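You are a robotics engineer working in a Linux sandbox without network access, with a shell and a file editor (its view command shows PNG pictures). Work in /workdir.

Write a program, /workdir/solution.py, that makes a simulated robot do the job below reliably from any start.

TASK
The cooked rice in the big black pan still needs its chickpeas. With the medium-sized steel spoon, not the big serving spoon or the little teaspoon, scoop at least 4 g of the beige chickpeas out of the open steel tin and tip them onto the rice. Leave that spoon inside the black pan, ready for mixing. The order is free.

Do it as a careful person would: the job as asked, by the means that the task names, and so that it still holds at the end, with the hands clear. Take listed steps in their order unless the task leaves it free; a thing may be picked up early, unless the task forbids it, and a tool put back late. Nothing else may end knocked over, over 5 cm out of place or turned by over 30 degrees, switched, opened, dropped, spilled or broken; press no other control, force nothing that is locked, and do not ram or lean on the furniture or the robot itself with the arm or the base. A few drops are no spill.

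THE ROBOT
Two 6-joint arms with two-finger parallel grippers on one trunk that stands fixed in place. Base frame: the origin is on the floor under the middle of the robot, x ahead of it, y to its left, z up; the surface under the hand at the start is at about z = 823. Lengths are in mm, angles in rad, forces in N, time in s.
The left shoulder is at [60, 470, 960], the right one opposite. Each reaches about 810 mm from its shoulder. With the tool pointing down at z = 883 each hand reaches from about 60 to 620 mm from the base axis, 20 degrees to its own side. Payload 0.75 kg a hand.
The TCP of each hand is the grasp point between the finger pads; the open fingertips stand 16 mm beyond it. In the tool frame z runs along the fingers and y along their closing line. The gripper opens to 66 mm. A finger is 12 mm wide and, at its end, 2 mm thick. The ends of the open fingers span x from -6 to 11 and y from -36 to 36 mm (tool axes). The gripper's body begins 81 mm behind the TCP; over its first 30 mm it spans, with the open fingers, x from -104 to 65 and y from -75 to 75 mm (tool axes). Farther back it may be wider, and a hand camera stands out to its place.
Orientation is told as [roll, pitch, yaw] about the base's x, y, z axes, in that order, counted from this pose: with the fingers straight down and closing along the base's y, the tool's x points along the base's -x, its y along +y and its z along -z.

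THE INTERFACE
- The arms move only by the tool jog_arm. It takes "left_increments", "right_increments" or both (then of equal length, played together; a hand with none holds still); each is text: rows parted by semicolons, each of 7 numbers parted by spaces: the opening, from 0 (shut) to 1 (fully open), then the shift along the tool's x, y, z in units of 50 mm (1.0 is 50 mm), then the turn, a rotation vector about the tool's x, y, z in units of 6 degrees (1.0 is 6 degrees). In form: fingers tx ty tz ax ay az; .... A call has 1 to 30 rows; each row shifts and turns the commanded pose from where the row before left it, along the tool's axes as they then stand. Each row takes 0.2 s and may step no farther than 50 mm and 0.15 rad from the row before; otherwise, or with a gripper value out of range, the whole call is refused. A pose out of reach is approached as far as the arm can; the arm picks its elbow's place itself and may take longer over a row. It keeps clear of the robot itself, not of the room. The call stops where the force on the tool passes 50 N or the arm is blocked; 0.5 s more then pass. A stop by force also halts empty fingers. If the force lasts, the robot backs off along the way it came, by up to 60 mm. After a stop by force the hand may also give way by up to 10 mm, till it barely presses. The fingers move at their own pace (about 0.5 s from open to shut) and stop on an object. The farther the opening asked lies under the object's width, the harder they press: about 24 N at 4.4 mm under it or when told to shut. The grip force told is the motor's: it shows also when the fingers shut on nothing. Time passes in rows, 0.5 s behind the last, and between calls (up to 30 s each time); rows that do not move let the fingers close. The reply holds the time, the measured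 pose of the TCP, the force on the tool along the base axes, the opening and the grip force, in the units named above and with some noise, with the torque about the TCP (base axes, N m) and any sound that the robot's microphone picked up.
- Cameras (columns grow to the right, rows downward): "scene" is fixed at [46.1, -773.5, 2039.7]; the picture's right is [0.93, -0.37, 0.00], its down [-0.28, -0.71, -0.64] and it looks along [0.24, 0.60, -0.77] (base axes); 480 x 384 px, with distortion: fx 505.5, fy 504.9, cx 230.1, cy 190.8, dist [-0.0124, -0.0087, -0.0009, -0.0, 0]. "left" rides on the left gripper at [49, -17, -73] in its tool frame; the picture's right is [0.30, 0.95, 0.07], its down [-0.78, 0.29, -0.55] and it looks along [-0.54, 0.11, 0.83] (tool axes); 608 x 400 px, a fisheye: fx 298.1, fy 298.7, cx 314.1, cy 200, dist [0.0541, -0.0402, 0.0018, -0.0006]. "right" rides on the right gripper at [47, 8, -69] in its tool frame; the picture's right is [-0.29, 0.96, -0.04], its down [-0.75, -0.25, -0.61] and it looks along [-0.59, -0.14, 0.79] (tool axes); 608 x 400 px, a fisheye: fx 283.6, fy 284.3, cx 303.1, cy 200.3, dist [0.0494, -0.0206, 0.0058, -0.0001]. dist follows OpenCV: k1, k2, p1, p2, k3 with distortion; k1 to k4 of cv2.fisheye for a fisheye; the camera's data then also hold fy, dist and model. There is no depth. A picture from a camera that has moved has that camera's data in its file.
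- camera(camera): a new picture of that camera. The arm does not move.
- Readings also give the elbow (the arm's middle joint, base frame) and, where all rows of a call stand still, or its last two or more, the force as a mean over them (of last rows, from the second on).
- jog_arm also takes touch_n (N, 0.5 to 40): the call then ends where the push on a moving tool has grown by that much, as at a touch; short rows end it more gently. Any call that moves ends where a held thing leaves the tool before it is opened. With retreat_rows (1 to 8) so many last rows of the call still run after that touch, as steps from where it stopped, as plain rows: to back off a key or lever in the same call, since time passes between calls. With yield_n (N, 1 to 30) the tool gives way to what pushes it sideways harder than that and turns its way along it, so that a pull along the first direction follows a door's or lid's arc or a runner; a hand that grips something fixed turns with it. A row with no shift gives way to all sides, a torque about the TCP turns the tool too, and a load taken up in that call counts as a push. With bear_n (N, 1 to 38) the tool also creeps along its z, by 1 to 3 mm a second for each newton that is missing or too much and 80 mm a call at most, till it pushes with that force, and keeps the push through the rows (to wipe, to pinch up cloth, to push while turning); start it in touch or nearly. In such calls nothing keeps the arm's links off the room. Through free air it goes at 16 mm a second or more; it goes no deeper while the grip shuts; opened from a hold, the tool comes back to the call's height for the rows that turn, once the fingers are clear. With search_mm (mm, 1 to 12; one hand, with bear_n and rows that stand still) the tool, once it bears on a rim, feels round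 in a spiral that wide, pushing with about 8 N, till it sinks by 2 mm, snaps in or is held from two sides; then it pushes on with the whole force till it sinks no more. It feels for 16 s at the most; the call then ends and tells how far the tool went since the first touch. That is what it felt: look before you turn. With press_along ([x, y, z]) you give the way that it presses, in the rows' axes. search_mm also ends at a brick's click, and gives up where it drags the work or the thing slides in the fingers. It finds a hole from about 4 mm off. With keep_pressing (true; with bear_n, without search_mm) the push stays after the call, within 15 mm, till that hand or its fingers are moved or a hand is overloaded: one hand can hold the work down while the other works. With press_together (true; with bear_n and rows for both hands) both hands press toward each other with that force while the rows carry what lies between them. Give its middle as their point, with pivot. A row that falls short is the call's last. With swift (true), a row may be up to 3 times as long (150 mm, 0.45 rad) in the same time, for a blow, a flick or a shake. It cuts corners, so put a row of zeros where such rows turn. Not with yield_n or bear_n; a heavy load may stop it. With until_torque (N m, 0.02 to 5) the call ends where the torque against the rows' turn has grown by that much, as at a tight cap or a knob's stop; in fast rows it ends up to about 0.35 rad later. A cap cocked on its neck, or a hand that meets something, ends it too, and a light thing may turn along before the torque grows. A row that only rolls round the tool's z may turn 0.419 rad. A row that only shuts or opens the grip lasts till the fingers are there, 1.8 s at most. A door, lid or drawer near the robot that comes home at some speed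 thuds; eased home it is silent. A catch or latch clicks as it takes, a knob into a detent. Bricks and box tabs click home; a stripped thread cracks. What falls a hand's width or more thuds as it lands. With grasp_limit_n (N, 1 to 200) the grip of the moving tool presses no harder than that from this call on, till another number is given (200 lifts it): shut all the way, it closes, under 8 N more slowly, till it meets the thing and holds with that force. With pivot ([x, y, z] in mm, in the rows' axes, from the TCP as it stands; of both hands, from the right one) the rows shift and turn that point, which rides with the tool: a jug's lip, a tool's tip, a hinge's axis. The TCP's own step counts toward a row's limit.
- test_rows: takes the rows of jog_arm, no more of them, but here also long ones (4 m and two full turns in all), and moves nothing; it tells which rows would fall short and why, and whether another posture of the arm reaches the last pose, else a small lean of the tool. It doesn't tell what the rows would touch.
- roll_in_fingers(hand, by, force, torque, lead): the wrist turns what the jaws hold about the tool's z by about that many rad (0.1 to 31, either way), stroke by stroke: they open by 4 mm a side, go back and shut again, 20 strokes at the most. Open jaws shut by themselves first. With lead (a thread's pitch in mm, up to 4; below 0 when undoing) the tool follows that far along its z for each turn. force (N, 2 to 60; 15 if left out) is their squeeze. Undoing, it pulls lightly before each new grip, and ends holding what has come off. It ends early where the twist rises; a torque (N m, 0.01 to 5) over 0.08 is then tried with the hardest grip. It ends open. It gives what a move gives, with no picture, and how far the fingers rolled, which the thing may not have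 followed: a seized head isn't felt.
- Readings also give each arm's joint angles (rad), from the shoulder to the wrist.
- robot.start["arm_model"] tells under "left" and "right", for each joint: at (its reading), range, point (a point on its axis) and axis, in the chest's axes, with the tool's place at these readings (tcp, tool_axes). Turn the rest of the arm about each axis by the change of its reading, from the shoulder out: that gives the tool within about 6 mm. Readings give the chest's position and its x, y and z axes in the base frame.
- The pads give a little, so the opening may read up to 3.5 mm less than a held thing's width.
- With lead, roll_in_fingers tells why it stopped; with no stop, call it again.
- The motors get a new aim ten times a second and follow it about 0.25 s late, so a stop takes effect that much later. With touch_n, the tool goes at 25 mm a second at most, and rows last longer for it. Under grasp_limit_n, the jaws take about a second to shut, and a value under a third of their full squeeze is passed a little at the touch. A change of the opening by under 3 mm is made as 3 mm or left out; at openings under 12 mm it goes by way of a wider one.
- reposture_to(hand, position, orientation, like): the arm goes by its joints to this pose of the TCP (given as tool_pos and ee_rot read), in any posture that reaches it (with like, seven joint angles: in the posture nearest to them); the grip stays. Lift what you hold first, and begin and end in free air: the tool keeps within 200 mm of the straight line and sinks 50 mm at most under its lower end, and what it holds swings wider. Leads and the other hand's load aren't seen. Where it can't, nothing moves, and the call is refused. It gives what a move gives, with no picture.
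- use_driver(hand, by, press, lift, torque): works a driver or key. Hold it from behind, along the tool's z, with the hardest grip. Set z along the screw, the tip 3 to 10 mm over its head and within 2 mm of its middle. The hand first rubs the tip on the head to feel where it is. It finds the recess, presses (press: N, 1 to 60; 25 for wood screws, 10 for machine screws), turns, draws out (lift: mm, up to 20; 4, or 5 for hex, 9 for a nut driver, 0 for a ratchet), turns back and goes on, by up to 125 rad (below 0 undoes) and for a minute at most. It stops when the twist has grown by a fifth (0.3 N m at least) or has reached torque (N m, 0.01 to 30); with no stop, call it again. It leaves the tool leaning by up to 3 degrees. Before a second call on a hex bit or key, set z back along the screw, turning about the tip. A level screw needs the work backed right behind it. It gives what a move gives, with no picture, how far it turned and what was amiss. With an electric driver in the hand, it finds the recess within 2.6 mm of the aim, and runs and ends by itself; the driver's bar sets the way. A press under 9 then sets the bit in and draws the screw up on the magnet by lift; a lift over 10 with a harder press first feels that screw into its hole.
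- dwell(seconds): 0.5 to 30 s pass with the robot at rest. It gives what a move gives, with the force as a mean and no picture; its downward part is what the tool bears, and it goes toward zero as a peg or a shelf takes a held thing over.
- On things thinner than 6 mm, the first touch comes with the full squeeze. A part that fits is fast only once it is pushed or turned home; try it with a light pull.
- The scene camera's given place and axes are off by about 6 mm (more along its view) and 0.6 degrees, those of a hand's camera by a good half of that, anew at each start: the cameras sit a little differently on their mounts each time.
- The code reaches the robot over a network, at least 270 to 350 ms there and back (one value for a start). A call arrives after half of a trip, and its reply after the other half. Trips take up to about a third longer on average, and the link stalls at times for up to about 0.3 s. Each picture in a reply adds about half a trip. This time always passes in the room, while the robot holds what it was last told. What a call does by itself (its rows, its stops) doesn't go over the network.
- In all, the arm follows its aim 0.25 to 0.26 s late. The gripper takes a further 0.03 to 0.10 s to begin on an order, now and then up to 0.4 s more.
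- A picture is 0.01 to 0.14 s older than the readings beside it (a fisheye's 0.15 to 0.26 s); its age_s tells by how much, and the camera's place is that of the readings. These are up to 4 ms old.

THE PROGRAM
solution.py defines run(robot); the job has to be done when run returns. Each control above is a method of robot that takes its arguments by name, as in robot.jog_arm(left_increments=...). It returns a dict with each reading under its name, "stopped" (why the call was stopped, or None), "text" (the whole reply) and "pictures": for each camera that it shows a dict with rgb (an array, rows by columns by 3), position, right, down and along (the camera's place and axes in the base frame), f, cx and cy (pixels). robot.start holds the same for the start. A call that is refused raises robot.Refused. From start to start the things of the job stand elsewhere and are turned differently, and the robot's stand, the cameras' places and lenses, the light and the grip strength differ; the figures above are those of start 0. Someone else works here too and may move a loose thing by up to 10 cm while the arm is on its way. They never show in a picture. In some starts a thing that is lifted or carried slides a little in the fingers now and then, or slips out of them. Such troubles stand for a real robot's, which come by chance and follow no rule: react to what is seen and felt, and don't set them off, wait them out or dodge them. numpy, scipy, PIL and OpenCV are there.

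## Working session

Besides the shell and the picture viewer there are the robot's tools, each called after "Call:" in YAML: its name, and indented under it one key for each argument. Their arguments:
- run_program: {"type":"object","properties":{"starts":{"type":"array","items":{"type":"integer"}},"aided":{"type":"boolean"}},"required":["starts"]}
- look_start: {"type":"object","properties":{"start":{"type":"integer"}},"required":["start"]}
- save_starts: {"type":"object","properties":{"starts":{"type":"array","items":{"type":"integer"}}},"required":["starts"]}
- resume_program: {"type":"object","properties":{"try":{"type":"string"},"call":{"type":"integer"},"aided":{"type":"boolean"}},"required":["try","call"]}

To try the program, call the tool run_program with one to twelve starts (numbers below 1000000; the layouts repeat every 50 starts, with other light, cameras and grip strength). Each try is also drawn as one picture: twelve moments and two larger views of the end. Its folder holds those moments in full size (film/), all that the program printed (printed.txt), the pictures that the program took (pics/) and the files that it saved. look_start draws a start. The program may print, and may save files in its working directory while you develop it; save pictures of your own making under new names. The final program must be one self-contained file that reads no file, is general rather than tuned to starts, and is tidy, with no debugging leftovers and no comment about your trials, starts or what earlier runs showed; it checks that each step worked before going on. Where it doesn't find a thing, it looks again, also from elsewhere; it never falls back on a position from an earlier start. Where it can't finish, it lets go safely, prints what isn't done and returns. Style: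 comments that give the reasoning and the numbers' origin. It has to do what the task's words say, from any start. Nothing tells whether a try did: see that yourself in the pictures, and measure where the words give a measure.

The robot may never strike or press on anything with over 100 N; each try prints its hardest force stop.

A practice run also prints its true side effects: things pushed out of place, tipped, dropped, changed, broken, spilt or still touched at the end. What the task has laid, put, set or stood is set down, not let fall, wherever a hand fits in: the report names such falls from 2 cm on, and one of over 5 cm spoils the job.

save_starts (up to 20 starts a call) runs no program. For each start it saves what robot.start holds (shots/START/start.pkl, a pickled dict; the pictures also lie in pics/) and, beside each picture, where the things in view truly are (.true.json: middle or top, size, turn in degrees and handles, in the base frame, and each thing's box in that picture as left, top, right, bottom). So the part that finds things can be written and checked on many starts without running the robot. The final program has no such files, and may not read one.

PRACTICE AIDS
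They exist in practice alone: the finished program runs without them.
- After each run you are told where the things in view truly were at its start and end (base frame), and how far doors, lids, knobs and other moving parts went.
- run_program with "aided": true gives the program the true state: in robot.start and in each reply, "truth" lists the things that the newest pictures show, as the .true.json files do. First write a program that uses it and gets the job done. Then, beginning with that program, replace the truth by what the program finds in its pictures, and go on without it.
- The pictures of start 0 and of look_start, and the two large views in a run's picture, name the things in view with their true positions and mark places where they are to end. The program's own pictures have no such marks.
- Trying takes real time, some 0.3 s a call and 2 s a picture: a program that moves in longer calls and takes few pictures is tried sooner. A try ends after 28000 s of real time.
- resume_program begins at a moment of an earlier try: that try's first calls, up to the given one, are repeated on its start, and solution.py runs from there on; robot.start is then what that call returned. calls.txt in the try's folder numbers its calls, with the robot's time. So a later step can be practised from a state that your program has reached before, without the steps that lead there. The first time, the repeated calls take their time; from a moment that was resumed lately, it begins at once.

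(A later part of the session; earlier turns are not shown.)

```bash
cd /workdir && cat src/f_job.py
```

```text
# ------------------------------------------------------------------ the job

def attitude(azimuth, pitch=0, roll=0):
    """Axes from angles in degrees; with a positive pitch, x points downward."""
    return Pose(axes=Rotation.from_euler("ZYX", [azimuth, pitch, roll], degrees=True).as_matrix())


def hold_at(x, hand, depth):
    """The tool's pose in the spoon's frame, with the fingertips depth mm past the spoon's point x."""
    return shift(on_spoon(x)) @ hand @ shift(depth * Z - FINGERTIP)


def backed(pose, distance):
    return pose @ shift(-distance * Z)


def raised(pose, height):
    return shift(height * Z) @ pose


# Grips on the spoon. Two that follow each other lie 30 mm or more apart, as a finger is 12 mm wide.
# It is picked up by its waist, which stands highest and out of which the squeeze cannot drive it.
WAIST = 22
WAIST_OPENING = (2.4, 7.4)  # it is 2 mm thick and 6 mm wide; 4 cm farther back the handle is 9 mm wide
# The left hand takes it by its faces, where the handle rises by 10 degrees. That hand comes in 20
# degrees from below, to clear the right hand's rail, and its squeeze then rolls the spoon square.
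SLANT_HOLD, FLAT_HOLD = (hold_at(-16, attitude(0, -10, roll) @ attitude(-10) @ pointing(-Y, Z), 7) for roll in (-20, 0))
PEN_HOLD = hold_at(-46, attitude(0, -8.5) @ pointing(X, -Z), 0)  # 140 mm stick out, for a tin 100 mm deep
BACK_HOLD = hold_at(WAIST, attitude(180, -20) @ DOWN, 10)  # leaning away from the left hand's rail
EDGE_HOLD = hold_at(-16, attitude(180) @ DOWN, 9)  # from above, so that it can be laid down flat
OVER_BOWL = shift(70 * X)  # from there the camera, which looks backward, sees the spoon up to its tip
# Attitudes of the spoon that suit both wrists when it changes hands, the best first.
FLAT_MEETINGS = [(azimuth, 10, roll) for roll in (45, 25) for azimuth in (0, -15, 15)]
BACK_MEETINGS = [(azimuth, pitch, 25) for pitch in (0, -10) for azimuth in (0, -15, 15)]
EDGE_MEETINGS = [(azimuth, pitch) for pitch in (20, 35) for azimuth in (40, 55, 25, 70, 10)]

# Ways of the spoon's tip: mm ahead of and over a point, then its pitch and its roll in degrees.
# In the tin they count from the middle of its foot. The spoon goes in steeply, sweeps across the
# bottom to the far wall, and climbs that wall, so that the chickpeas cannot roll off, while it levels
# out as far as the near rim lets the handle. It leaves the wall under the rim: what falls, falls back.
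HOVER = [(-8, 143, 55), (-8, 119, 65)]
ENTER = [(-10, 108, 76), (-12, 42, 76)]
DIG = [(-10, 25, 74), (-2, 13, 70), (15, 11, 61), (30, 13, 54), (32, 24, 49), (34, 42, 40), (36, 66, 24),
       (36, 74, 18), (25, 79, 16), (23, 89, 10), (21, 114, 2)]
LEAVE = [(11, 154, -2), (0, 190, -2)]
CARRY = (0, 180, -2)  # over the rice; the hand hangs 105 mm lower than the tip and still clears the tin
# How far short of the pan's middle to pour, as the rice reaches 120 mm from it, and at which pitch. The
# arm's reach allows no pitch that gets all chickpeas over the lip, so the spoon is then rolled on its side.
POURS = [(20, 56), (45, 56), (60, 50), (70, 42), (80, 35)]
ENOUGH = 5.5  # grams: the 4 g asked for, and a margin as they are only estimated
SCOOPS, ATTEMPTS = 4, 8  # at the most


class Job:
    def __init__(self, robot):
        self.rig = Rig(robot)
        self.arms = self.left, self.right = self.rig.left, self.rig.right
        self.counter = None  # its height
        self.tin = self.pan = self.rice = None  # the middles of their tops
        self.free_place = None  # the pose in which the spoon lay on the counter
        self.last_found = None  # where it was found last
        self.grams, self.scoops = 0.0, 0

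    # Looking

    def look_round(self, attempt):
        """Pictures from above, from a little elsewhere at each attempt; the first also calibrate."""
        aside = shift(10 * attempt * heading(2.4 * attempt))
        pictures = []
        for arm in self.arms:
            arm.other.park()
            arm.width = FULL_OPENING
            for view in SLANTED_VIEWS[arm.side] * (self.counter is None) + PLAN_VIEWS[arm.side]:
                if arm.solve(aside @ view_pose(*view)) is not None:
                    arm.swing(aside @ view_pose(*view))
                    pictures.append(arm.look())
        if self.counter is None and not calibrate(self.arms, pictures):
            raise Trouble("the pictures of the two hands do not fit together")
        return [picture for picture in pictures if picture.tool.z[2] < -0.8]

    def survey(self, pictures):
        """Find the counter, about 820 mm high, and on it the tin, the pan and the tumblers beside the tin."""
        self.counter = 820 + find_level(pictures, grid(120, 200, 2) + [460, -250, 820], range(-25, 26))
        level = self.counter * Z
        self.rig.obstacles = {"counter": (level + 15 * Z, 0, 2000)}  # with the cutlery on it
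        self.note_tin(find_tin(pictures, level + [430, -100, TIN_HEIGHT], (250, 330)))
        pan = find_pan(pictures, level + [470, 200, PAN_HEIGHT], (220, 300))
        self.note_pan(pan, find_level(pictures, grid(60, 60, 1.5) + pan, range(-70, -20)) * Z)
        for number, top in enumerate(find_tumblers(pictures, level + [490, -200, TUMBLER_HEIGHT], (230, 320))):
            if norm(top - self.tin) > 60:
                self.rig.obstacles[f"tumbler {number}"] = (top, 0, TUMBLER_RADIUS)
        note('counter', self.counter, 'tin', self.tin, 'rice', self.rice, self.rice[2] - self.counter, [v[0] for k, v in self.rig.obstacles.items() if 'tum' in k])

    def note_tin(self, top):
        self.tin = top
        self.rig.obstacles["tin"] = (top, 0, TIN_RADIUS)

    def note_pan(self, top, down_to_rice):
        """Its two handles stand 25 mm over and 35 mm outside the rim; they are taken to be all round."""
        self.pan, self.rice = top, top + down_to_rice
        self.rig.obstacles.update(rice=(self.rice, 0, PAN_RADIUS), wall=(top, PAN_RADIUS - 15, PAN_RADIUS),
                                  handles=(top + 25 * Z, PAN_RADIUS, PAN_RADIUS + 35))

    def locate_spoon(self, pictures):
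        """The spoon's pose on the counter or, if it has been carried there, in the pan; and its marker."""
        # The outline fits the two other spoons by less than 0.6; in the pan only its handle shows.
        for arm, y in ((self.right, -260), (self.left, 200)):
            spoon = find_spoon([p for p in pictures if p.arm is arm], brightness, [440, y, self.counter], 300, 0.62)
            if spoon:
                self.free_place = spoon
                return spoon, brightness
        spoon = find_spoon([p for p in pictures if p.arm is self.left], sleekness, self.rice, 110, 0.35)
        if not (spoon and self.free_place):
            raise Trouble("the spoon is not in view")
        return spoon, sleekness

    def weigh(self, spoon):
        """What has been seen on the rice once stays there, even if the spoon hides it later."""
        self.grams = max(self.grams, weigh_chickpeas(self.left.look(), self.rice, spoon))
        print(f"About {self.grams:.1f} g of chickpeas show on the rice.")

    def watch(self, target, distance):
        """Have a point so far from the left camera, 22 degrees off the fingers' line, where they hide nothing."""
        eye = np.array([50, 0, -70]) + distance * (turn(-22 * DEG * Y) @ Z)
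        self.left.width = FULL_OPENING
        for lean in range(10, 61, 5):
            pose = view_pose(*target, azimuth_of(target - self.left.shoulder) / DEG, lean) @ shift(-eye)
            if self.left.solve(pose) is not None:
                return self.left.swing(pose)
        raise Trouble("the left hand cannot look into the pan")

    def review_hold(self, arm):
        """See from the other hand how the spoon has slid and swung between the flat of the fingers."""
        seen, contrast, share = fit_spoon([arm.other.look()], brightness, arm.spoon, (6, 4, 0, 0, 0, 9), arm.hold @ FINGERTIP)
        note('review', (arm.spoon.inverse @ seen).at, arm.spoon.turn_to(seen) / DEG, round(contrast, 2), round(share, 2))
        if contrast > FAINT:
            arm.hold = seen.inverse @ arm.pose

    # Taking, passing on and laying down the spoon

    def choose_hold(self, spoon):
        """An arm and its grip on the lying spoon, leaning no more than the things nearby call for."""
        options = []
        for arm, yaw, pitch, roll in itertools.product(self.arms, (180, 0), range(-40, 41, 10), range(-20, 21, 10)):
            hold = hold_at(WAIST, attitude(0, pitch, roll) @ attitude(yaw) @ DOWN, 10)
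            way = [backed(spoon @ hold, distance) for distance in (130, 80, 40, 0)]
            if all(arm.solve(pose) is not None for pose in way):
                room = min(*(self.rig.clearance(pose @ PALM_POINTS) for pose in way),
                           *(self.rig.clearance(pose @ hold.inverse @ OUTLINE) + 8 for pose in way[:3]))
                # A roll twists the spoon in the grip. At yaw 0, the fingers hide the bowl from the camera.
                cost = abs(pitch) + 2 * abs(roll) + 12 * (yaw == 0) + 8 * max(0, 14 - room) - 25 * arm.at_ease(*way)
                options.append((cost + 0.1 * norm(spoon.at - arm.shoulder), arm, hold))
        if not options:
            raise Trouble("the spoon lies out of reach")
        return min(options, key=lambda option: option[0])[1:]

    def pick_up(self, spoon, marker):
        """Go down to the spoon, look on the way and once more before the fingers shut, and lift it.

        Sideways the aim has to be fine: a finger that touches 3 mm before the other can flip the spoon.
        A spoon that shows faintly from close by has been moved, unless it was found there twice over.
        """
        stayed = self.last_found is not None and norm(spoon.at - self.last_found) < 12
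        self.last_found = spoon.at
        arm, hold = self.choose_hold(spoon)
        note('hold', arm.side, Rotation.from_matrix((hold @ DOWN.inverse).axes).as_euler('YXZ', True))
        arm.swing(backed(spoon @ hold, 130))
        for height, arm.width in ((50, 40), (0, 28), (0, 28)):
            goal = backed(spoon @ hold, height)
            if norm((goal.inverse @ arm.pose.at) / [3, 1.3, 3]) > 1:
                arm.move(goal, within=1.6 + height / 10, speed=70 + height)
                seen, contrast, _ = fit_spoon([arm.look()], marker, spoon, (3, 2, 0, 0, 0, 1.5))
                note('close', (spoon.inverse @ seen).at, spoon.turn_to(seen) / DEG, round(contrast, 2))
                if norm(seen.at - self.last_found) > 12 or (contrast < 0.4 and not stayed):
                    raise Trouble("the spoon is no longer where it was")
                if contrast > FAINT:
                    spoon = seen
        self.shut_on_spoon(arm, hold, *WAIST_OPENING)
        arm.move(backed(goal, 130), speed=80)
        if arm.opening < WAIST_OPENING[0]:
            raise Trouble("the spoon has rolled in the fingers")

    def shut_on_spoon(self, arm, hold, least=0.6, most=13):
        if not least < arm.grip(0) < most:
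            raise Trouble(f"the {arm.side} fingers have missed their place on the spoon: they shut to {arm.opening} mm")
        arm.hold = hold

    def let_go(self, arm, width):
        arm.hold = None
        arm.grip(width)
        arm.move(backed(arm.pose, 80), speed=100)

    def offer(self, giver, place, attitudes, grips):
        """Hold the spoon near a place so that the arms can come and go for these further grips."""
        def fits(spoon):
            return all(arm.at_ease(pose) and self.rig.clearance(arm.body(arm.solve(pose), PALM_POINTS)) > 20
                       for arm, hold in [(giver, giver.hold), *grips]
                       for pose in (spoon @ hold, backed(spoon @ hold, 85)))

        def cost(spoon):
            """Nearer to the robot counts double, as a spoon that slips out there may miss the counter."""
            q, aside = giver.solve(spoon @ giver.hold), spoon.at - place
            return np.inf if q is None else norm(aside) + max(0, -aside[0]) + 50 * abs(q - giver.joints).max()

        for spoon in sorted((shift(place + aside) @ attitude(*angles) for aside in grid(210, 210, 30).reshape(-1, 3)
                             for angles in attitudes), key=cost):
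            if self.rig.clearance(spoon @ OUTLINE) > 12 and fits(spoon):
                note('meeting', spoon.at - place, Rotation.from_matrix(spoon.axes).as_euler('ZYX', True), round(cost(spoon)))
                return giver.swing(spoon @ giver.hold)
        raise Trouble("the hands cannot meet")

    def take_over(self, taker, hold, look_first=False):
        """Take the spoon from the other hand, which only lets go once this one has it."""
        giver = taker.other
        taker.width = 44
        if look_first:
            taker.swing(backed(giver.spoon @ OVER_BOWL @ hold, 80))
            self.review_hold(giver)
        else:
            taker.swing(backed(giver.spoon @ hold, 80))
        taker.move(backed(giver.spoon @ hold, 40), giver.spoon @ hold, within=1.8, speed=80)
        self.shut_on_spoon(taker, hold)
        self.let_go(giver, 44)

    def take_like_a_pen(self):
        left, right = self.arms
        if left.hold:
            self.offer(left, self.rice + 120 * Z, EDGE_MEETINGS, [(right, PEN_HOLD)])
            return self.take_over(right, PEN_HOLD)
        self.offer(right, [self.pan[0], -140, self.counter + 205], FLAT_MEETINGS,
                   [(left, SLANT_HOLD), (right, SLANT_HOLD @ FLAT_HOLD.inverse @ PEN_HOLD)])
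        self.take_over(left, SLANT_HOLD)
        left.hold = FLAT_HOLD
        self.review_hold(left)
        try:
            self.take_over(right, PEN_HOLD)
        except Trouble:
            if left.hold:  # held from the side, it cannot be laid down flat; so the right hand takes it back
                self.let_go(right, 44)
                right.park()
                self.offer(left, left.spoon.at, BACK_MEETINGS, [(right, BACK_HOLD)])
                self.take_over(right, BACK_HOLD)
            raise

    def pass_to_left(self):
        self.offer(self.right, self.rice + 120 * Z, EDGE_MEETINGS,
                   [(self.left, EDGE_HOLD), (self.left, OVER_BOWL @ EDGE_HOLD)])
        self.take_over(self.left, EDGE_HOLD, look_first=True)

    def set_down(self, arm, place):
        """Lay the spoon at about that pose, as level as the grip allows, and only then let go."""
        toward = heading(azimuth_of(arm.shoulder - place.at))
        tilts = [(0, 0), (20, 0), (35, 0), (45, 0), (0, 55), (0, 65)]  # pitch and roll
        options = []
        for tilt, yaw, nearer in itertools.product(tilts, range(0, 360, 30), (0, 20, 40)):
            spoon = shift(nearer * toward) @ place @ attitude(yaw, *tilt)
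            spoon = raised(spoon, place.at[2] - (spoon @ OUTLINE)[:, 2].min())
            rest = spoon @ arm.hold
            path = arm.plan([backed(rest, 90), raised(rest, -3)])
            room = self.rig.clearance(np.vstack([rest @ PALM_POINTS, raised(spoon, 25) @ OUTLINE]))
            if path is not None and room > 3:
                # Crosswise it may land on other cutlery, and a wide turn of a joint swings it about.
                cost = 3 * sum(tilt) + nearer + 60 * abs(np.sin(yaw * DEG)) + 30 * abs(path[0] - arm.joints).max()
                rest.dev = (tilt, yaw, nearer)  # dev
                options.append((cost, rest))
        if not options:
            raise Trouble("there is no way to lay the spoon down")
        rest = min(options, key=lambda option: option[0])[1]
        note('rest', *rest.dev)
        arm.swing(backed(rest, 70))
        arm.move(backed(rest, 12), speed=80)
        arm.move(raised(rest, -1), speed=25)
        self.let_go(arm, 28)

    # Scooping and pouring

    def spoon_way(self, frame, stations):
        """Poses of the right hand that put the spoon's tip at the stations, counted from the frame."""
        return [frame @ shift([ahead, 0, height]) @ attitude(0, *tilt) @ shift(-TIP) @ self.right.hold
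                for ahead, height, *tilt in stations]

    def choose_frame(self, foot, stations):
        """A frame at the foot, turned so that the wrist stays bent and the hand clear; or None."""
        for offset in (-25, -15, -35, 20, 30, -45, -8, 0):
            frame = shift(foot) @ turn((azimuth_of(foot - self.right.shoulder) + offset * DEG) * Z)
            way = self.spoon_way(frame, stations)
            path = self.right.plan(way)
            if path is not None and path[:, 4].min() > 0.3 and all(self.rig.clearance(p @ HAND_POINTS) > 5 for p in way):
                note('way', foot, offset, stations[3])
                return frame

    def hover_over_tin(self):
        """Hold the spoon over the tin, which may have been moved, and give the frame to scoop in."""
        right = self.right
        for looks in range(5):
            frame = self.choose_frame(self.tin - TIN_HEIGHT * Z, HOVER + ENTER + DIG + LEAVE)
            if not frame:
                raise Trouble("the tin is out of reach")
            above, hover = self.spoon_way(frame, HOVER)
            if looks and norm(hover.at - right.pose.at) < 12:
                return frame
            right.swing(above)
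            right.move(hover)
            picture, expected = right.look(), self.tin
            self.note_tin(find_tin([picture], expected, (120, 120)))
            note('tin seen', self.tin - expected)
            if norm(self.tin - expected) < 15:  # the spoon may have swung round the grip, by 15 degrees at times
                grip = right.hold @ FINGERTIP
                swung = bowl_aside(picture, self.tin, right.spoon) / norm(BOWL - grip)
                right.hold = shift(grip) @ turn(-swung * Z) @ shift(-grip) @ right.hold
        raise Trouble("the tin does not stay under the spoon")

    def scoop(self):
        frame = self.hover_over_tin()
        self.right.move(*self.spoon_way(frame, ENTER), speed=60)
        self.right.move(*self.spoon_way(frame, DIG), speed=28, spin=0.2)
        self.right.move(*self.spoon_way(frame, LEAVE), speed=50, spin=0.2)
        self.scoops += 1

    def pouring_way(self):
        toward = heading(azimuth_of(self.rice - self.right.shoulder))
        for short, pitch in POURS:
            stations = [CARRY, (0, 120, 12), (0, 50, 30), (0, 30, pitch), (0, 35, pitch, 80), (0, 50, 38), (-20, 100, 35)]
            frame = self.choose_frame(self.rice - short * toward, stations)
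            if frame:
                return self.spoon_way(frame, stations)
        raise Trouble("the pan is out of reach")

    def pour(self):
        """Carry the spoonful over the pan, tip it out close over the rice, and draw the spoon back."""
        right = self.right
        over = self.pouring_way()[0]
        right.move(raised(right.pose, over.at[2] - right.pose.at[2]), over, speed=80, spin=0.3)
        old = self.pan  # dev
        self.note_pan(find_pan([self.left.look()], self.pan, (120, 120)), self.rice - self.pan)
        note('pan seen', self.pan - old)
        way = self.pouring_way()
        right.move(*way[:4], speed=60, spin=0.4)
        right.move(*way[4:], speed=120, spin=0.9)  # briskly, as a spoon on its side creeps round in the grip

    # The whole of it

    def attempt(self, number):
        """Do what is left of the job, beginning with empty hands."""
        pictures = self.look_round(number)
        self.survey(pictures)
        spoon, marker = self.locate_spoon(pictures)
        if marker is sleekness:  # it is where it is to end, and the chickpeas may be there too
            self.watch(self.rice, 410)
            self.weigh(spoon)
            if self.grams >= ENOUGH:
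                return
        self.pick_up(spoon, marker)
        while self.right.hold or (self.grams < ENOUGH and self.scoops < SCOOPS):
            self.take_like_a_pen()
            self.watch(self.rice, 410)
            if self.grams < ENOUGH:
                self.scoop()
                self.pour()
                self.weigh(self.right.spoon)
            self.pass_to_left()
        self.right.park()
        self.set_down(self.left, shift(self.rice) @ turn(azimuth_of(self.left.spoon.x) * Z))
        self.watch(self.rice, 300)
        if not find_spoon([self.left.look()], sleekness, self.rice, 80, 0.3):
            raise Trouble("the spoon does not show in the pan")

    def free_hands(self):
        """After trouble: the empty hands back out, then the spoon is laid down, and both arms wait aside."""
        for arm in sorted(self.arms, key=lambda arm: arm.hold is not None):
            clear = raised(arm.pose, max(0, self.counter + 290 - arm.pose.at[2])) if arm.hold else backed(arm.pose, 80)
            if not arm.hold:
                arm.grip(max(arm.width, 28))
            if arm.plan([clear], arm.joints) is not None:
                arm.move(clear, speed=80)
            if arm.hold:
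                self.set_down(arm, self.free_place if arm is self.right else shift(self.rice))
            arm.park()


def run(robot):
    job = Job(robot)
    laid = False
    for number in range(ATTEMPTS + 1):
        try:
            if number:
                job.free_hands()
            if number < ATTEMPTS:
                job.attempt(number)
                laid = True
                break
        except (Trouble, robot.Refused) as trouble:
            print(f"Trouble: {trouble}.")
    if job.grams < 4:
        print("Not done: 4 g of chickpeas have not been seen on the rice.")
    print("The spoon lies in the pan." if laid else "Not done: the spoon has not been laid in the pan.")
```

```bash
cd /workdir && cat src/c_picture.py src/d_calib.py src/e_find.py
```

```text
# ----------------------------------------------------------------- pictures

class Picture:
    """A hand camera's picture with the fisheye model of that camera."""

    def __init__(self, data, arm):
        self.rgb = np.asarray(data["rgb"], np.float32)
        self.gray = self.rgb.mean(axis=2)
        self.light = np.log(self.gray + 8)  # contrasts in it do not depend on the exposure
        self.focal = np.array([data["f"], data["fy"]])
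        self.centre = np.array([data["cx"], data["cy"]])
        self.dist = np.array(data["dist"], float)
        self.arm, self.read_joints = arm, arm.read_joints
        u, _, vt = np.linalg.svd(np.array([data["right"], data["down"], data["along"]], float).T)
        self.on_tool = arm.nominal(self.read_joints).inverse @ Pose(data["position"], u @ vt)
        self.place()
        self.clear = self._clear_part(arm.opening)

    def place(self):
        """Work out where the camera truly was, with what is known of the arm's errors by now."""
        arm = self.arm
        self.tool = arm.forward(self.read_joints + arm.offset)
        self.pose = (self.tool @ shift(self.on_tool.at + arm.mount[:3]) @ turn(arm.mount[3:])
                     @ Pose(axes=self.on_tool.axes))
        return self.pose

    def _stretch(self, angle):
        # The lens polynomial holds as far as the picture's corners, 1.3 rad off the axis.
        return np.polyval([*self.dist[3::-1], 1], np.minimum(angle, 1.3) ** 2)

    def project(self, points):
        local = self.pose.inverse @ points
        off_axis = norm(local[..., :2]) + 1e-9
        angle = np.arctan2(off_axis, local[..., 2])
        return local[..., :2] * (angle * self._stretch(angle) / off_axis)[..., None] * self.focal + self.centre

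    def rays(self, pixels):
        """Unit directions, in the camera's axes, in which the pixels look."""
        flat = (pixels - self.centre) / self.focal
        angle = radius = norm(flat) + 1e-9
        for _ in range(8):
            angle = radius / self._stretch(angle)
        return np.column_stack([flat * (np.sin(angle) / radius)[:, None], np.cos(angle)])

    def sample(self, image, points):
        """The image's values where a 2-D array of points in the room shows in it; 0 outside it."""
        pixels = self.project(points).astype(np.float32)
        return cv2.remap(image, pixels[..., 0], pixels[..., 1], cv2.INTER_LINEAR)

    def _clear_part(self, opening):
        """1 where the picture shows the room, 0 on the fingers and outside the lens's round image."""
        rows, columns = np.indices(self.gray.shape)
        clear = (norm((np.dstack([columns, rows]) - self.centre) / self.focal) < 1.05).astype(np.uint8)
        for side in (1, -1):
            corners = (FINGER + Y * opening / 2) * [1, side, 1]
            edges = np.vstack([np.linspace(a, b, 8) for a, b in itertools.combinations(corners, 2)])
            cv2.fillConvexPoly(clear, cv2.convexHull(self.project(self.tool @ edges).astype(np.int32)), 0)
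        return cv2.erode(clear, np.ones((15, 15))).astype(np.float32)

    def colour(self):
        """How much redder than blue each pixel is (log ratio), the camera's colour cast taken out."""
        rgb = np.log(cv2.GaussianBlur(self.rgb, (0, 0), 0.8) + 8)
        warmth = rgb[..., 0] - rgb[..., 2]
        return warmth - np.median(warmth[self.clear > 0])


# -------------------------------------------------------------- calibration

# Hand poses for looking round: x, y, z, then azimuth, lean from straight down and roll in degrees.
# They keep the hands 150 mm or more over the counter. The slanted ones turn every wrist joint widely
# while the counter and the wall stay in view of both hands; the others cover what the arms can reach.
SLANTED_VIEWS = {
    "left": [(250, 280, 1090, -20, 60, -60), (440, 60, 1070, -70, 80, -60), (280, 50, 1100, -90, 70, -60),
             (240, 20, 1120, -50, 10, -120), (410, -10, 1140, -50, 50, -30), (350, -40, 1060, -20, 60, 150)],
    "right": [(350, -360, 1110, 0, 40, -30), (340, -300, 1065, 10, 60, -60), (320, -340, 1095, 50, 60, 120),
              (330, -150, 1060, -20, 30, 30), (300, -30, 1050, 20, 50, 30), (310, 0, 1130, 20, 50, 30),
              (240, -70, 1090, 50, 10, -30), (270, -80, 1130, -20, 10, -30)]}
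PLAN_VIEWS = {
    "left": [(300, 80, 1110), (420, 170, 1110), (400, 300, 1130), (260, 260, 1140)],
    "right": [(250, -130, 1130), (400, -160, 1120), (420, -340, 1130), (240, -270, 1130), (250, -400, 1130)]}
# Expected size of each of an arm's errors, in the order of Arm.set_errors. The wrist joints carry
# most of the stated 2 to 6 degrees; the camera's figures are stated, too.
EXPECTED_ERROR = np.r_[np.array([1, 0.4, 0.4, 3, 3, 3]) * DEG, [3] * 3, [0.3 * DEG] * 3, [2] * 3, [0.25 * DEG] * 2]


def view_pose(x, y, z, azimuth=0, lean=0, roll=0):
    return shift([x, y, z]) @ turn(azimuth * DEG * Z) @ turn(-lean * DEG * Y) @ DOWN @ turn(roll * DEG * Z)


def match_spots(pictures):
    """Spots seen in two pictures: the two pictures' numbers (n, 2) and the rays to them (n, 2, 3)."""
    sift = cv2.SIFT_create(1500, 3, 0.02, 10, 1.6, True)
    # The gamma brings out the speckles of the dark counter.
    found = [sift.detectAndCompute((255 * (p.gray / 255) ** 0.6).astype(np.uint8), None) for p in pictures]
    numbers, rays = [], []
    for i, j in itertools.combinations(range(len(pictures)), 2):
        pixels = np.array([(found[i][0][best.queryIdx].pt, found[j][0][best.trainIdx].pt)
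                           for best, second in cv2.BFMatcher().knnMatch(found[i][1], found[j][1], k=2)
                           if best.distance < 0.7 * second.distance]).reshape(-1, 2, 2)
        pixels = pixels[norm(pixels[:, 0] - pixels[:, 1]) > 5]  # what keeps its place is on the fingers
        numbers += [(i, j)] * len(pixels)
        rays += list(zip(pictures[i].rays(pixels[:, 0]), pictures[j].rays(pixels[:, 1])))
    return np.array(numbers), np.array(rays)


def calibrate(arms, pictures):
    """Set the arms' errors so that the two rays to each matched spot meet; tells whether they do."""
    numbers, rays = match_spots(pictures)
    pair = numbers @ [len(pictures), 1]

    def misses(unknowns, used):
        """By how many pixels each pair of rays misses lying in one plane."""
        for arm, errors in zip(arms, unknowns.reshape(2, -1) * EXPECTED_ERROR):
            arm.set_errors(errors)
        poses = [picture.place() for picture in pictures]
        places = np.array([pose.at for pose in poses])[numbers[used]]
        both = np.einsum("nkij,nkj->nki", np.array([pose.axes for pose in poses])[numbers[used]], rays[used])
        normals = np.cross(np.diff(places, axis=1), both)
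        return (normals[:, 0] * both[:, 1]).sum(axis=1) / norm(norm(normals)) * pictures[0].focal[0]

    def residuals(unknowns, used, scale):
        miss = misses(unknowns, used) / scale
        return np.r_[np.sign(miss) * np.sqrt(np.log1p(miss**2)), unknowns]  # Cauchy loss, then the priors

    unknowns = np.zeros(2 * len(EXPECTED_ERROR))
    # 6 degrees are 30 px; from there the gate narrows down to the noise of the spots.
    for gate, scale in ((30, 4), (8, 1.5), (2, 0.4)):
        used = np.abs(misses(unknowns, slice(None))) < gate
        used &= np.bincount(pair, used)[pair] >= 8  # fewer spots in a pair of pictures fit by chance
        fit = optimize.least_squares(residuals, unknowns, args=(used, scale), max_nfev=10)
        unknowns = fit.x
    # A sound fit leaves a quarter of a pixel, and has plenty of spots that tie one arm to the other.
    sides = np.array([picture.arm.side for picture in pictures])[numbers[used]]
    return np.median(np.abs(misses(unknowns, used))) < 0.5 and np.sum(sides[:, 0] != sides[:, 1]) >= 80


# ----------------------------------------------------------- finding things

# Measured sizes of the things; a few percent more or less lie within all the margins used.
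TIN_RADIUS, TIN_HEIGHT = 42.0, 100.0
TUMBLER_RADIUS, TUMBLER_HEIGHT = 37.0, 92.0
PAN_RADIUS, PAN_HEIGHT = 154.0, 89.0
CHICKPEA_AREA, CHICKPEA_GRAMS = 50.0, 0.45  # one chickpea is 8 mm across and weighs 0.5 g; rounded down


def mosaic(pictures, marker, points):
    """Mean of what marker(picture) shows at the points, and how many pictures see each point."""
    total = sum(p.sample(marker(p) * p.clear, points) for p in pictures)
    seen = sum(p.sample(p.clear, points) for p in pictures)
    return total / np.maximum(seen, 1e-3), seen


def tan_parts(picture):
    """The tin's lining and the chickpeas are about twice as red as blue; the counter is grey."""
    return np.clip((picture.colour() - 0.2) / 0.25, 0, 1)


def bright_parts(picture):
    """What is much brighter than the counter, which fills at least a third of a view from above."""
    return np.clip((picture.light - np.percentile(picture.light[picture.clear > 0], 35) - 0.3) / 0.4, 0, 1)


def bright_lines(picture):
    """Bright lines under 7 px wide, such as the worn rim of the black pan."""
    return np.clip((cv2.morphologyEx(picture.light, cv2.MORPH_TOPHAT, np.ones((7, 7))) - 0.15) / 0.3, 0, 1)


def find_level(pictures, points, rises):
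    """The rise of the points (mm) at which the pictures agree best on a surface's fine pattern."""
    patterns = [np.clip(cv2.GaussianBlur(p.light, (0, 0), 1) - cv2.GaussianBlur(p.light, (0, 0), 4), -0.05, 0.05)
                * p.clear for p in pictures]

    def agreement(rise):
        views = np.array([p.sample(pattern, points + rise * Z) for p, pattern in zip(pictures, patterns)])
        return (views.sum(axis=0) ** 2).sum() - (views**2).sum()

    return max(rises, key=agreement)


def find_rounds(pictures, marker, radii, middle, reach, step, least):
    """Centres of level round things within reach (x, y) of middle, the clearest first.

    Such a thing is marked between the first two radii and not between the last two; least is the
    share by which the two bands must differ.
    """
    points = grid(*np.add(reach, radii[2]), step) + middle
    plan, seen = mosaic(pictures, marker, points)
    seen = np.minimum(seen, 1)
    out = norm(grid(radii[2], radii[2], step))

    def mean_over(inner, outer, if_unseen):
        band = ((out >= inner) & (out < outer)).astype(np.float32)
        share = cv2.filter2D(seen, -1, band / band.sum())
        return np.where(share > 0.5, cv2.filter2D(plan * seen, -1, band / band.sum()) / (share + 1e-6), if_unseen)

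    contrast = (mean_over(*radii[:2], 0) - mean_over(*radii[1:], 1)) * (abs(points - middle)[..., :2] <= reach).all(-1)
    peaks = (contrast == ndimage.maximum_filter(contrast, int(1.5 * radii[1] / step))) & (contrast > least)
    return list(points[peaks][np.argsort(-contrast[peaks])])


def find_tin(pictures, top, reach):
    for found in find_rounds(pictures, tan_parts, (30, TIN_RADIUS, 54), top, reach, 1.5, 0.45):
        return found
    raise Trouble("the tin is not in view")


def find_pan(pictures, top, reach):
    for found in find_rounds(pictures, bright_lines, PAN_RADIUS + np.array([-3, 3, 18]), top, reach, 2, 0.2):
        return found
    raise Trouble("the pan is not in view")


def find_tumblers(pictures, top, reach):
    return find_rounds(pictures, bright_parts, (26, TUMBLER_RADIUS, 48), top, reach, 2, 0.42)


def weigh_chickpeas(picture, rice, spoon):
    """Grams of chickpeas in view on the rice; those under others or still in the spoon are left out."""
    points = grid(135, 135, 1) + rice
    sight = points - picture.pose.at
    sight /= norm(sight)[..., None]
    beside_bowl = norm(np.cross(sight, spoon @ BOWL - picture.pose.at)) > 50
    out, seen = norm(points - rice), (picture.sample(picture.clear, points) > 0.5) & beside_bowl
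    colour = picture.sample(np.log(cv2.GaussianBlur(picture.rgb, (0, 0), 0.8) + 8), points)
    red, green, blue = np.moveaxis(colour - np.median(colour[seen & (out < 100)], axis=0), -1, 0)
    # Against the white rice, a chickpea's red leads its blue by 0.5 and its green by 0.17 (log ratios).
    beige = (red - blue > 0.3) & (red - green > 0.1) & (red > -1.1) & seen & (out < 135)
    # Seen at a slant, a ball covers more of the plane.
    return np.sum(beige * -sight[..., 2]) / CHICKPEA_AREA * CHICKPEA_GRAMS


# The spoon's frame: the origin is under its middle as it lies on the counter, x runs to the bowl's
# tip and z up. Along x, measured in close pictures: half its width, and the height of its edges.
SPOON_X = [-94, -80, -60, -40, -20, 0, 20, 29, 35, 41, 49, 60, 72, 82, 90, 94]
SPOON_HALF = [5, 6.2, 6.2, 5.4, 4.5, 3.5, 3.1, 3.8, 7, 13, 17.5, 19.3, 17.5, 13.5, 7, 1]
SPOON_Z = [1, 1.5, 2.5, 5, 8.5, 12.5, 16, 17, 16, 15, 14.5, 14, 13, 12.5, 12, 12]


def on_spoon(x, across=0.0):
    """Points of the spoon; across is 0 on its middle line and 1 or -1 on its edges."""
    return np.stack(np.broadcast_arrays(x, across * np.interp(x, SPOON_X, SPOON_HALF),
                                        np.interp(x, SPOON_X, SPOON_Z)), -1)


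def spoon_outline():
    """Points round the spoon and the outward direction at each; its two ends count threefold."""
    x = np.r_[np.arange(-88, 90, 6), 91]
    points = np.vstack([on_spoon(x, -1), on_spoon(x[::-1], 1)])
    outward = np.cross(np.gradient(points, axis=0), Z)
    ends = on_spoon(np.repeat([-94, 94], 3), np.tile([-0.5, 0, 0.5], 2))
    return np.vstack([points, ends]), np.vstack([outward / norm(outward)[:, None], np.sign(ends * X)])


OUTLINE, OUTWARD = spoon_outline()
TIP, BOWL = on_spoon(94), 60 * X
FAINT = 0.25  # the outline fits bare counter by up to 0.2, and a spoon that mirrors the dark hand by 0.35


def brightness(picture):
    """On the dark counter, steel stands out by its brightness."""
    return picture.light


def sleekness(picture):
    """On the white rice, steel stands out by being smooth: grains are 10 to 100 times as rich in corners."""
    corners = np.log10(np.abs(cv2.cornerMinEigenVal(picture.light, 5)) + 1e-6)
    sleek = np.clip((-2.3 - corners) / 0.6, 0, 1) * bright_parts(picture)
    return cv2.GaussianBlur(cv2.dilate(sleek, np.ones((3, 3))), (0, 0), 1)


def fit_spoon(pictures, marker, guess, doubt, pivot=BOWL):
    """The spoon's pose near a guess, how well its outline shows (-1 to 1) and the share in view.

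    doubt tells how far off the guess may be: mm along the spoon's axes, then degrees about them at
    the pivot. Random poses are tried, and drawn ever closer round those where the marker is highest
    inside the outline and lowest outside it. Straying by three times the doubt costs 0.05.
    """
    seen = np.array([p.sample(p.clear, guess @ OUTLINE[None])[0] for p in pictures])
    share = seen.max(axis=0).mean()
    weights = seen / np.maximum(seen.sum(axis=0), 1) / max(share * len(OUTLINE), 1)
    views = [(picture, marker(picture), weight) for picture, weight in zip(pictures, weights) if weight.any()]
    room = np.abs(OUTLINE[:, 1:2]) + 9 * np.abs(OUTWARD[:, :1])  # inward, not past the middle line
    frame = guess @ shift(pivot)
    random = np.random.default_rng(0)
    draws = random.normal(size=(1500, 6))
    for gap in (5, 4, 3, 3, 2, 2, 2, 2):
        steps = draws * doubt
        axes = frame.axes @ Rotation.from_rotvec(steps[:, 3:] * DEG).as_matrix()
        points = np.vstack([OUTLINE - np.minimum(gap, room) * OUTWARD, OUTLINE + gap * OUTWARD]) - pivot
        points = (frame @ steps[:, :3])[:, None] + points @ axes.transpose(0, 2, 1)
        contrast = -0.05 * (norm(draws) / 3) ** 2
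        for picture, image, weight in views:
            inside, outside = np.split(picture.sample(image, points), 2, axis=1)
            contrast += np.tanh((inside - outside) / 0.4) @ weight
        best = draws[np.argsort(-contrast)[:25]]
        draws = best.mean(axis=0) + random.normal(size=(300, 25)) @ (best - best.mean(axis=0)) * 0.3
    step = best.mean(axis=0) * doubt
    return frame @ shift(step[:3]) @ turn(step[3:] * DEG) @ shift(-pivot), contrast.max(), share


def bowl_aside(picture, tin, spoon):
    """How far sideways (mm) the bowl is from where it should be: it shows grey before the tin's tan inside."""
    offsets = grid(8, 60, 1.5)
    points = spoon @ (offsets + BOWL + 10 * Z)
    sight = points - picture.pose.at
    in_mouth = norm(points + sight * (tin[2] - points[..., 2:]) / sight[..., 2:] - tin) < TIN_RADIUS - 6
    grey = in_mouth & (picture.sample(tan_parts(picture), points) < 0.5)
    filled = ndimage.gaussian_filter1d(grey.mean(axis=0), 7)  # blurred to the bowl's width: 0.8 in its middle
    note('steel', round(filled.max(), 2), offsets[0, filled.argmax(), 1])
    if filled.max() < 0.4:
        raise Trouble("the spoon's bowl does not show over the tin")
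    return offsets[0, filled.argmax(), 1]


def spoon_guesses(picture, marker, middle, reach):
    """The likeliest few poses of a spoon that lies level round middle, by its shape in a plan view."""
    step = 2.5
    points = grid(reach + 100, reach + 100, step) + middle + 9 * Z
    plan, seen = mosaic([picture], marker, points)
    plan = np.where(seen > 0.99, plan, plan.max())
    # Keep what is brighter than its surroundings and no wider than 50 mm: no glare, no big spoon's bowl.
    plan = np.minimum(cv2.morphologyEx(plan, cv2.MORPH_TOPHAT, np.ones((21, 21))), 0.8) * (seen > 0.99)
    yaws = np.arange(0, 360, 5) * DEG
    scores = []
    for yaw in yaws:
        x, y, _ = np.moveaxis(turn(-yaw * Z) @ grid(110, 110, step), -1, 0)
        beyond = np.maximum(np.abs(y) - np.interp(x, SPOON_X, SPOON_HALF), np.abs(x) - 94)
        weight = np.where(x > 35, 0.4, 1)  # or else the bowl would outweigh the handle
        body, rim = (beyond < 0.5) * weight, (beyond > 3) & (beyond < 12)
        scores.append(cv2.filter2D(plan, -1, (body / body.sum() - rim / rim.sum()).astype(np.float32)))
    scores = np.array(scores) * (norm(points - middle) < reach)
    peaks = np.argwhere((scores == ndimage.maximum_filter(scores, (7, 13, 13), mode="wrap")) & (scores > 0.12))
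    peaks = sorted(peaks, key=lambda peak: -scores[tuple(peak)])[:5]
    return [shift(points[i, j] - 9 * Z) @ turn(yaws[k] * Z) for k, i, j in peaks]


def find_spoon(pictures, marker, middle, reach, least):
    """The pose of the medium spoon within reach of middle, or None if nothing fits by the least asked.

    It may rest rolled to one side, which only the sharp outline against the counter can tell.
    """
    doubt = (6, 4, 0, 12 if marker is brightness else 0, 2, 3)
    fits = [fit_spoon(pictures, marker, guess, doubt) for picture in pictures
            for guess in spoon_guesses(picture, marker, middle, reach)]
    pose, contrast, share = max(fits, key=lambda fit: fit[1] * fit[2], default=(None, 0, 0))
    note('spot', pose and (pose.at, Rotation.from_matrix(pose.axes).as_euler('ZYX', True)), round(contrast, 2), share, sorted(round(float(f[1] * f[2]), 2) for f in fits if norm(f[0].at - pose.at) > 15 or f[0].x @ pose.x < 0.9)[-2:])
    return pose if contrast * share > least else None
```

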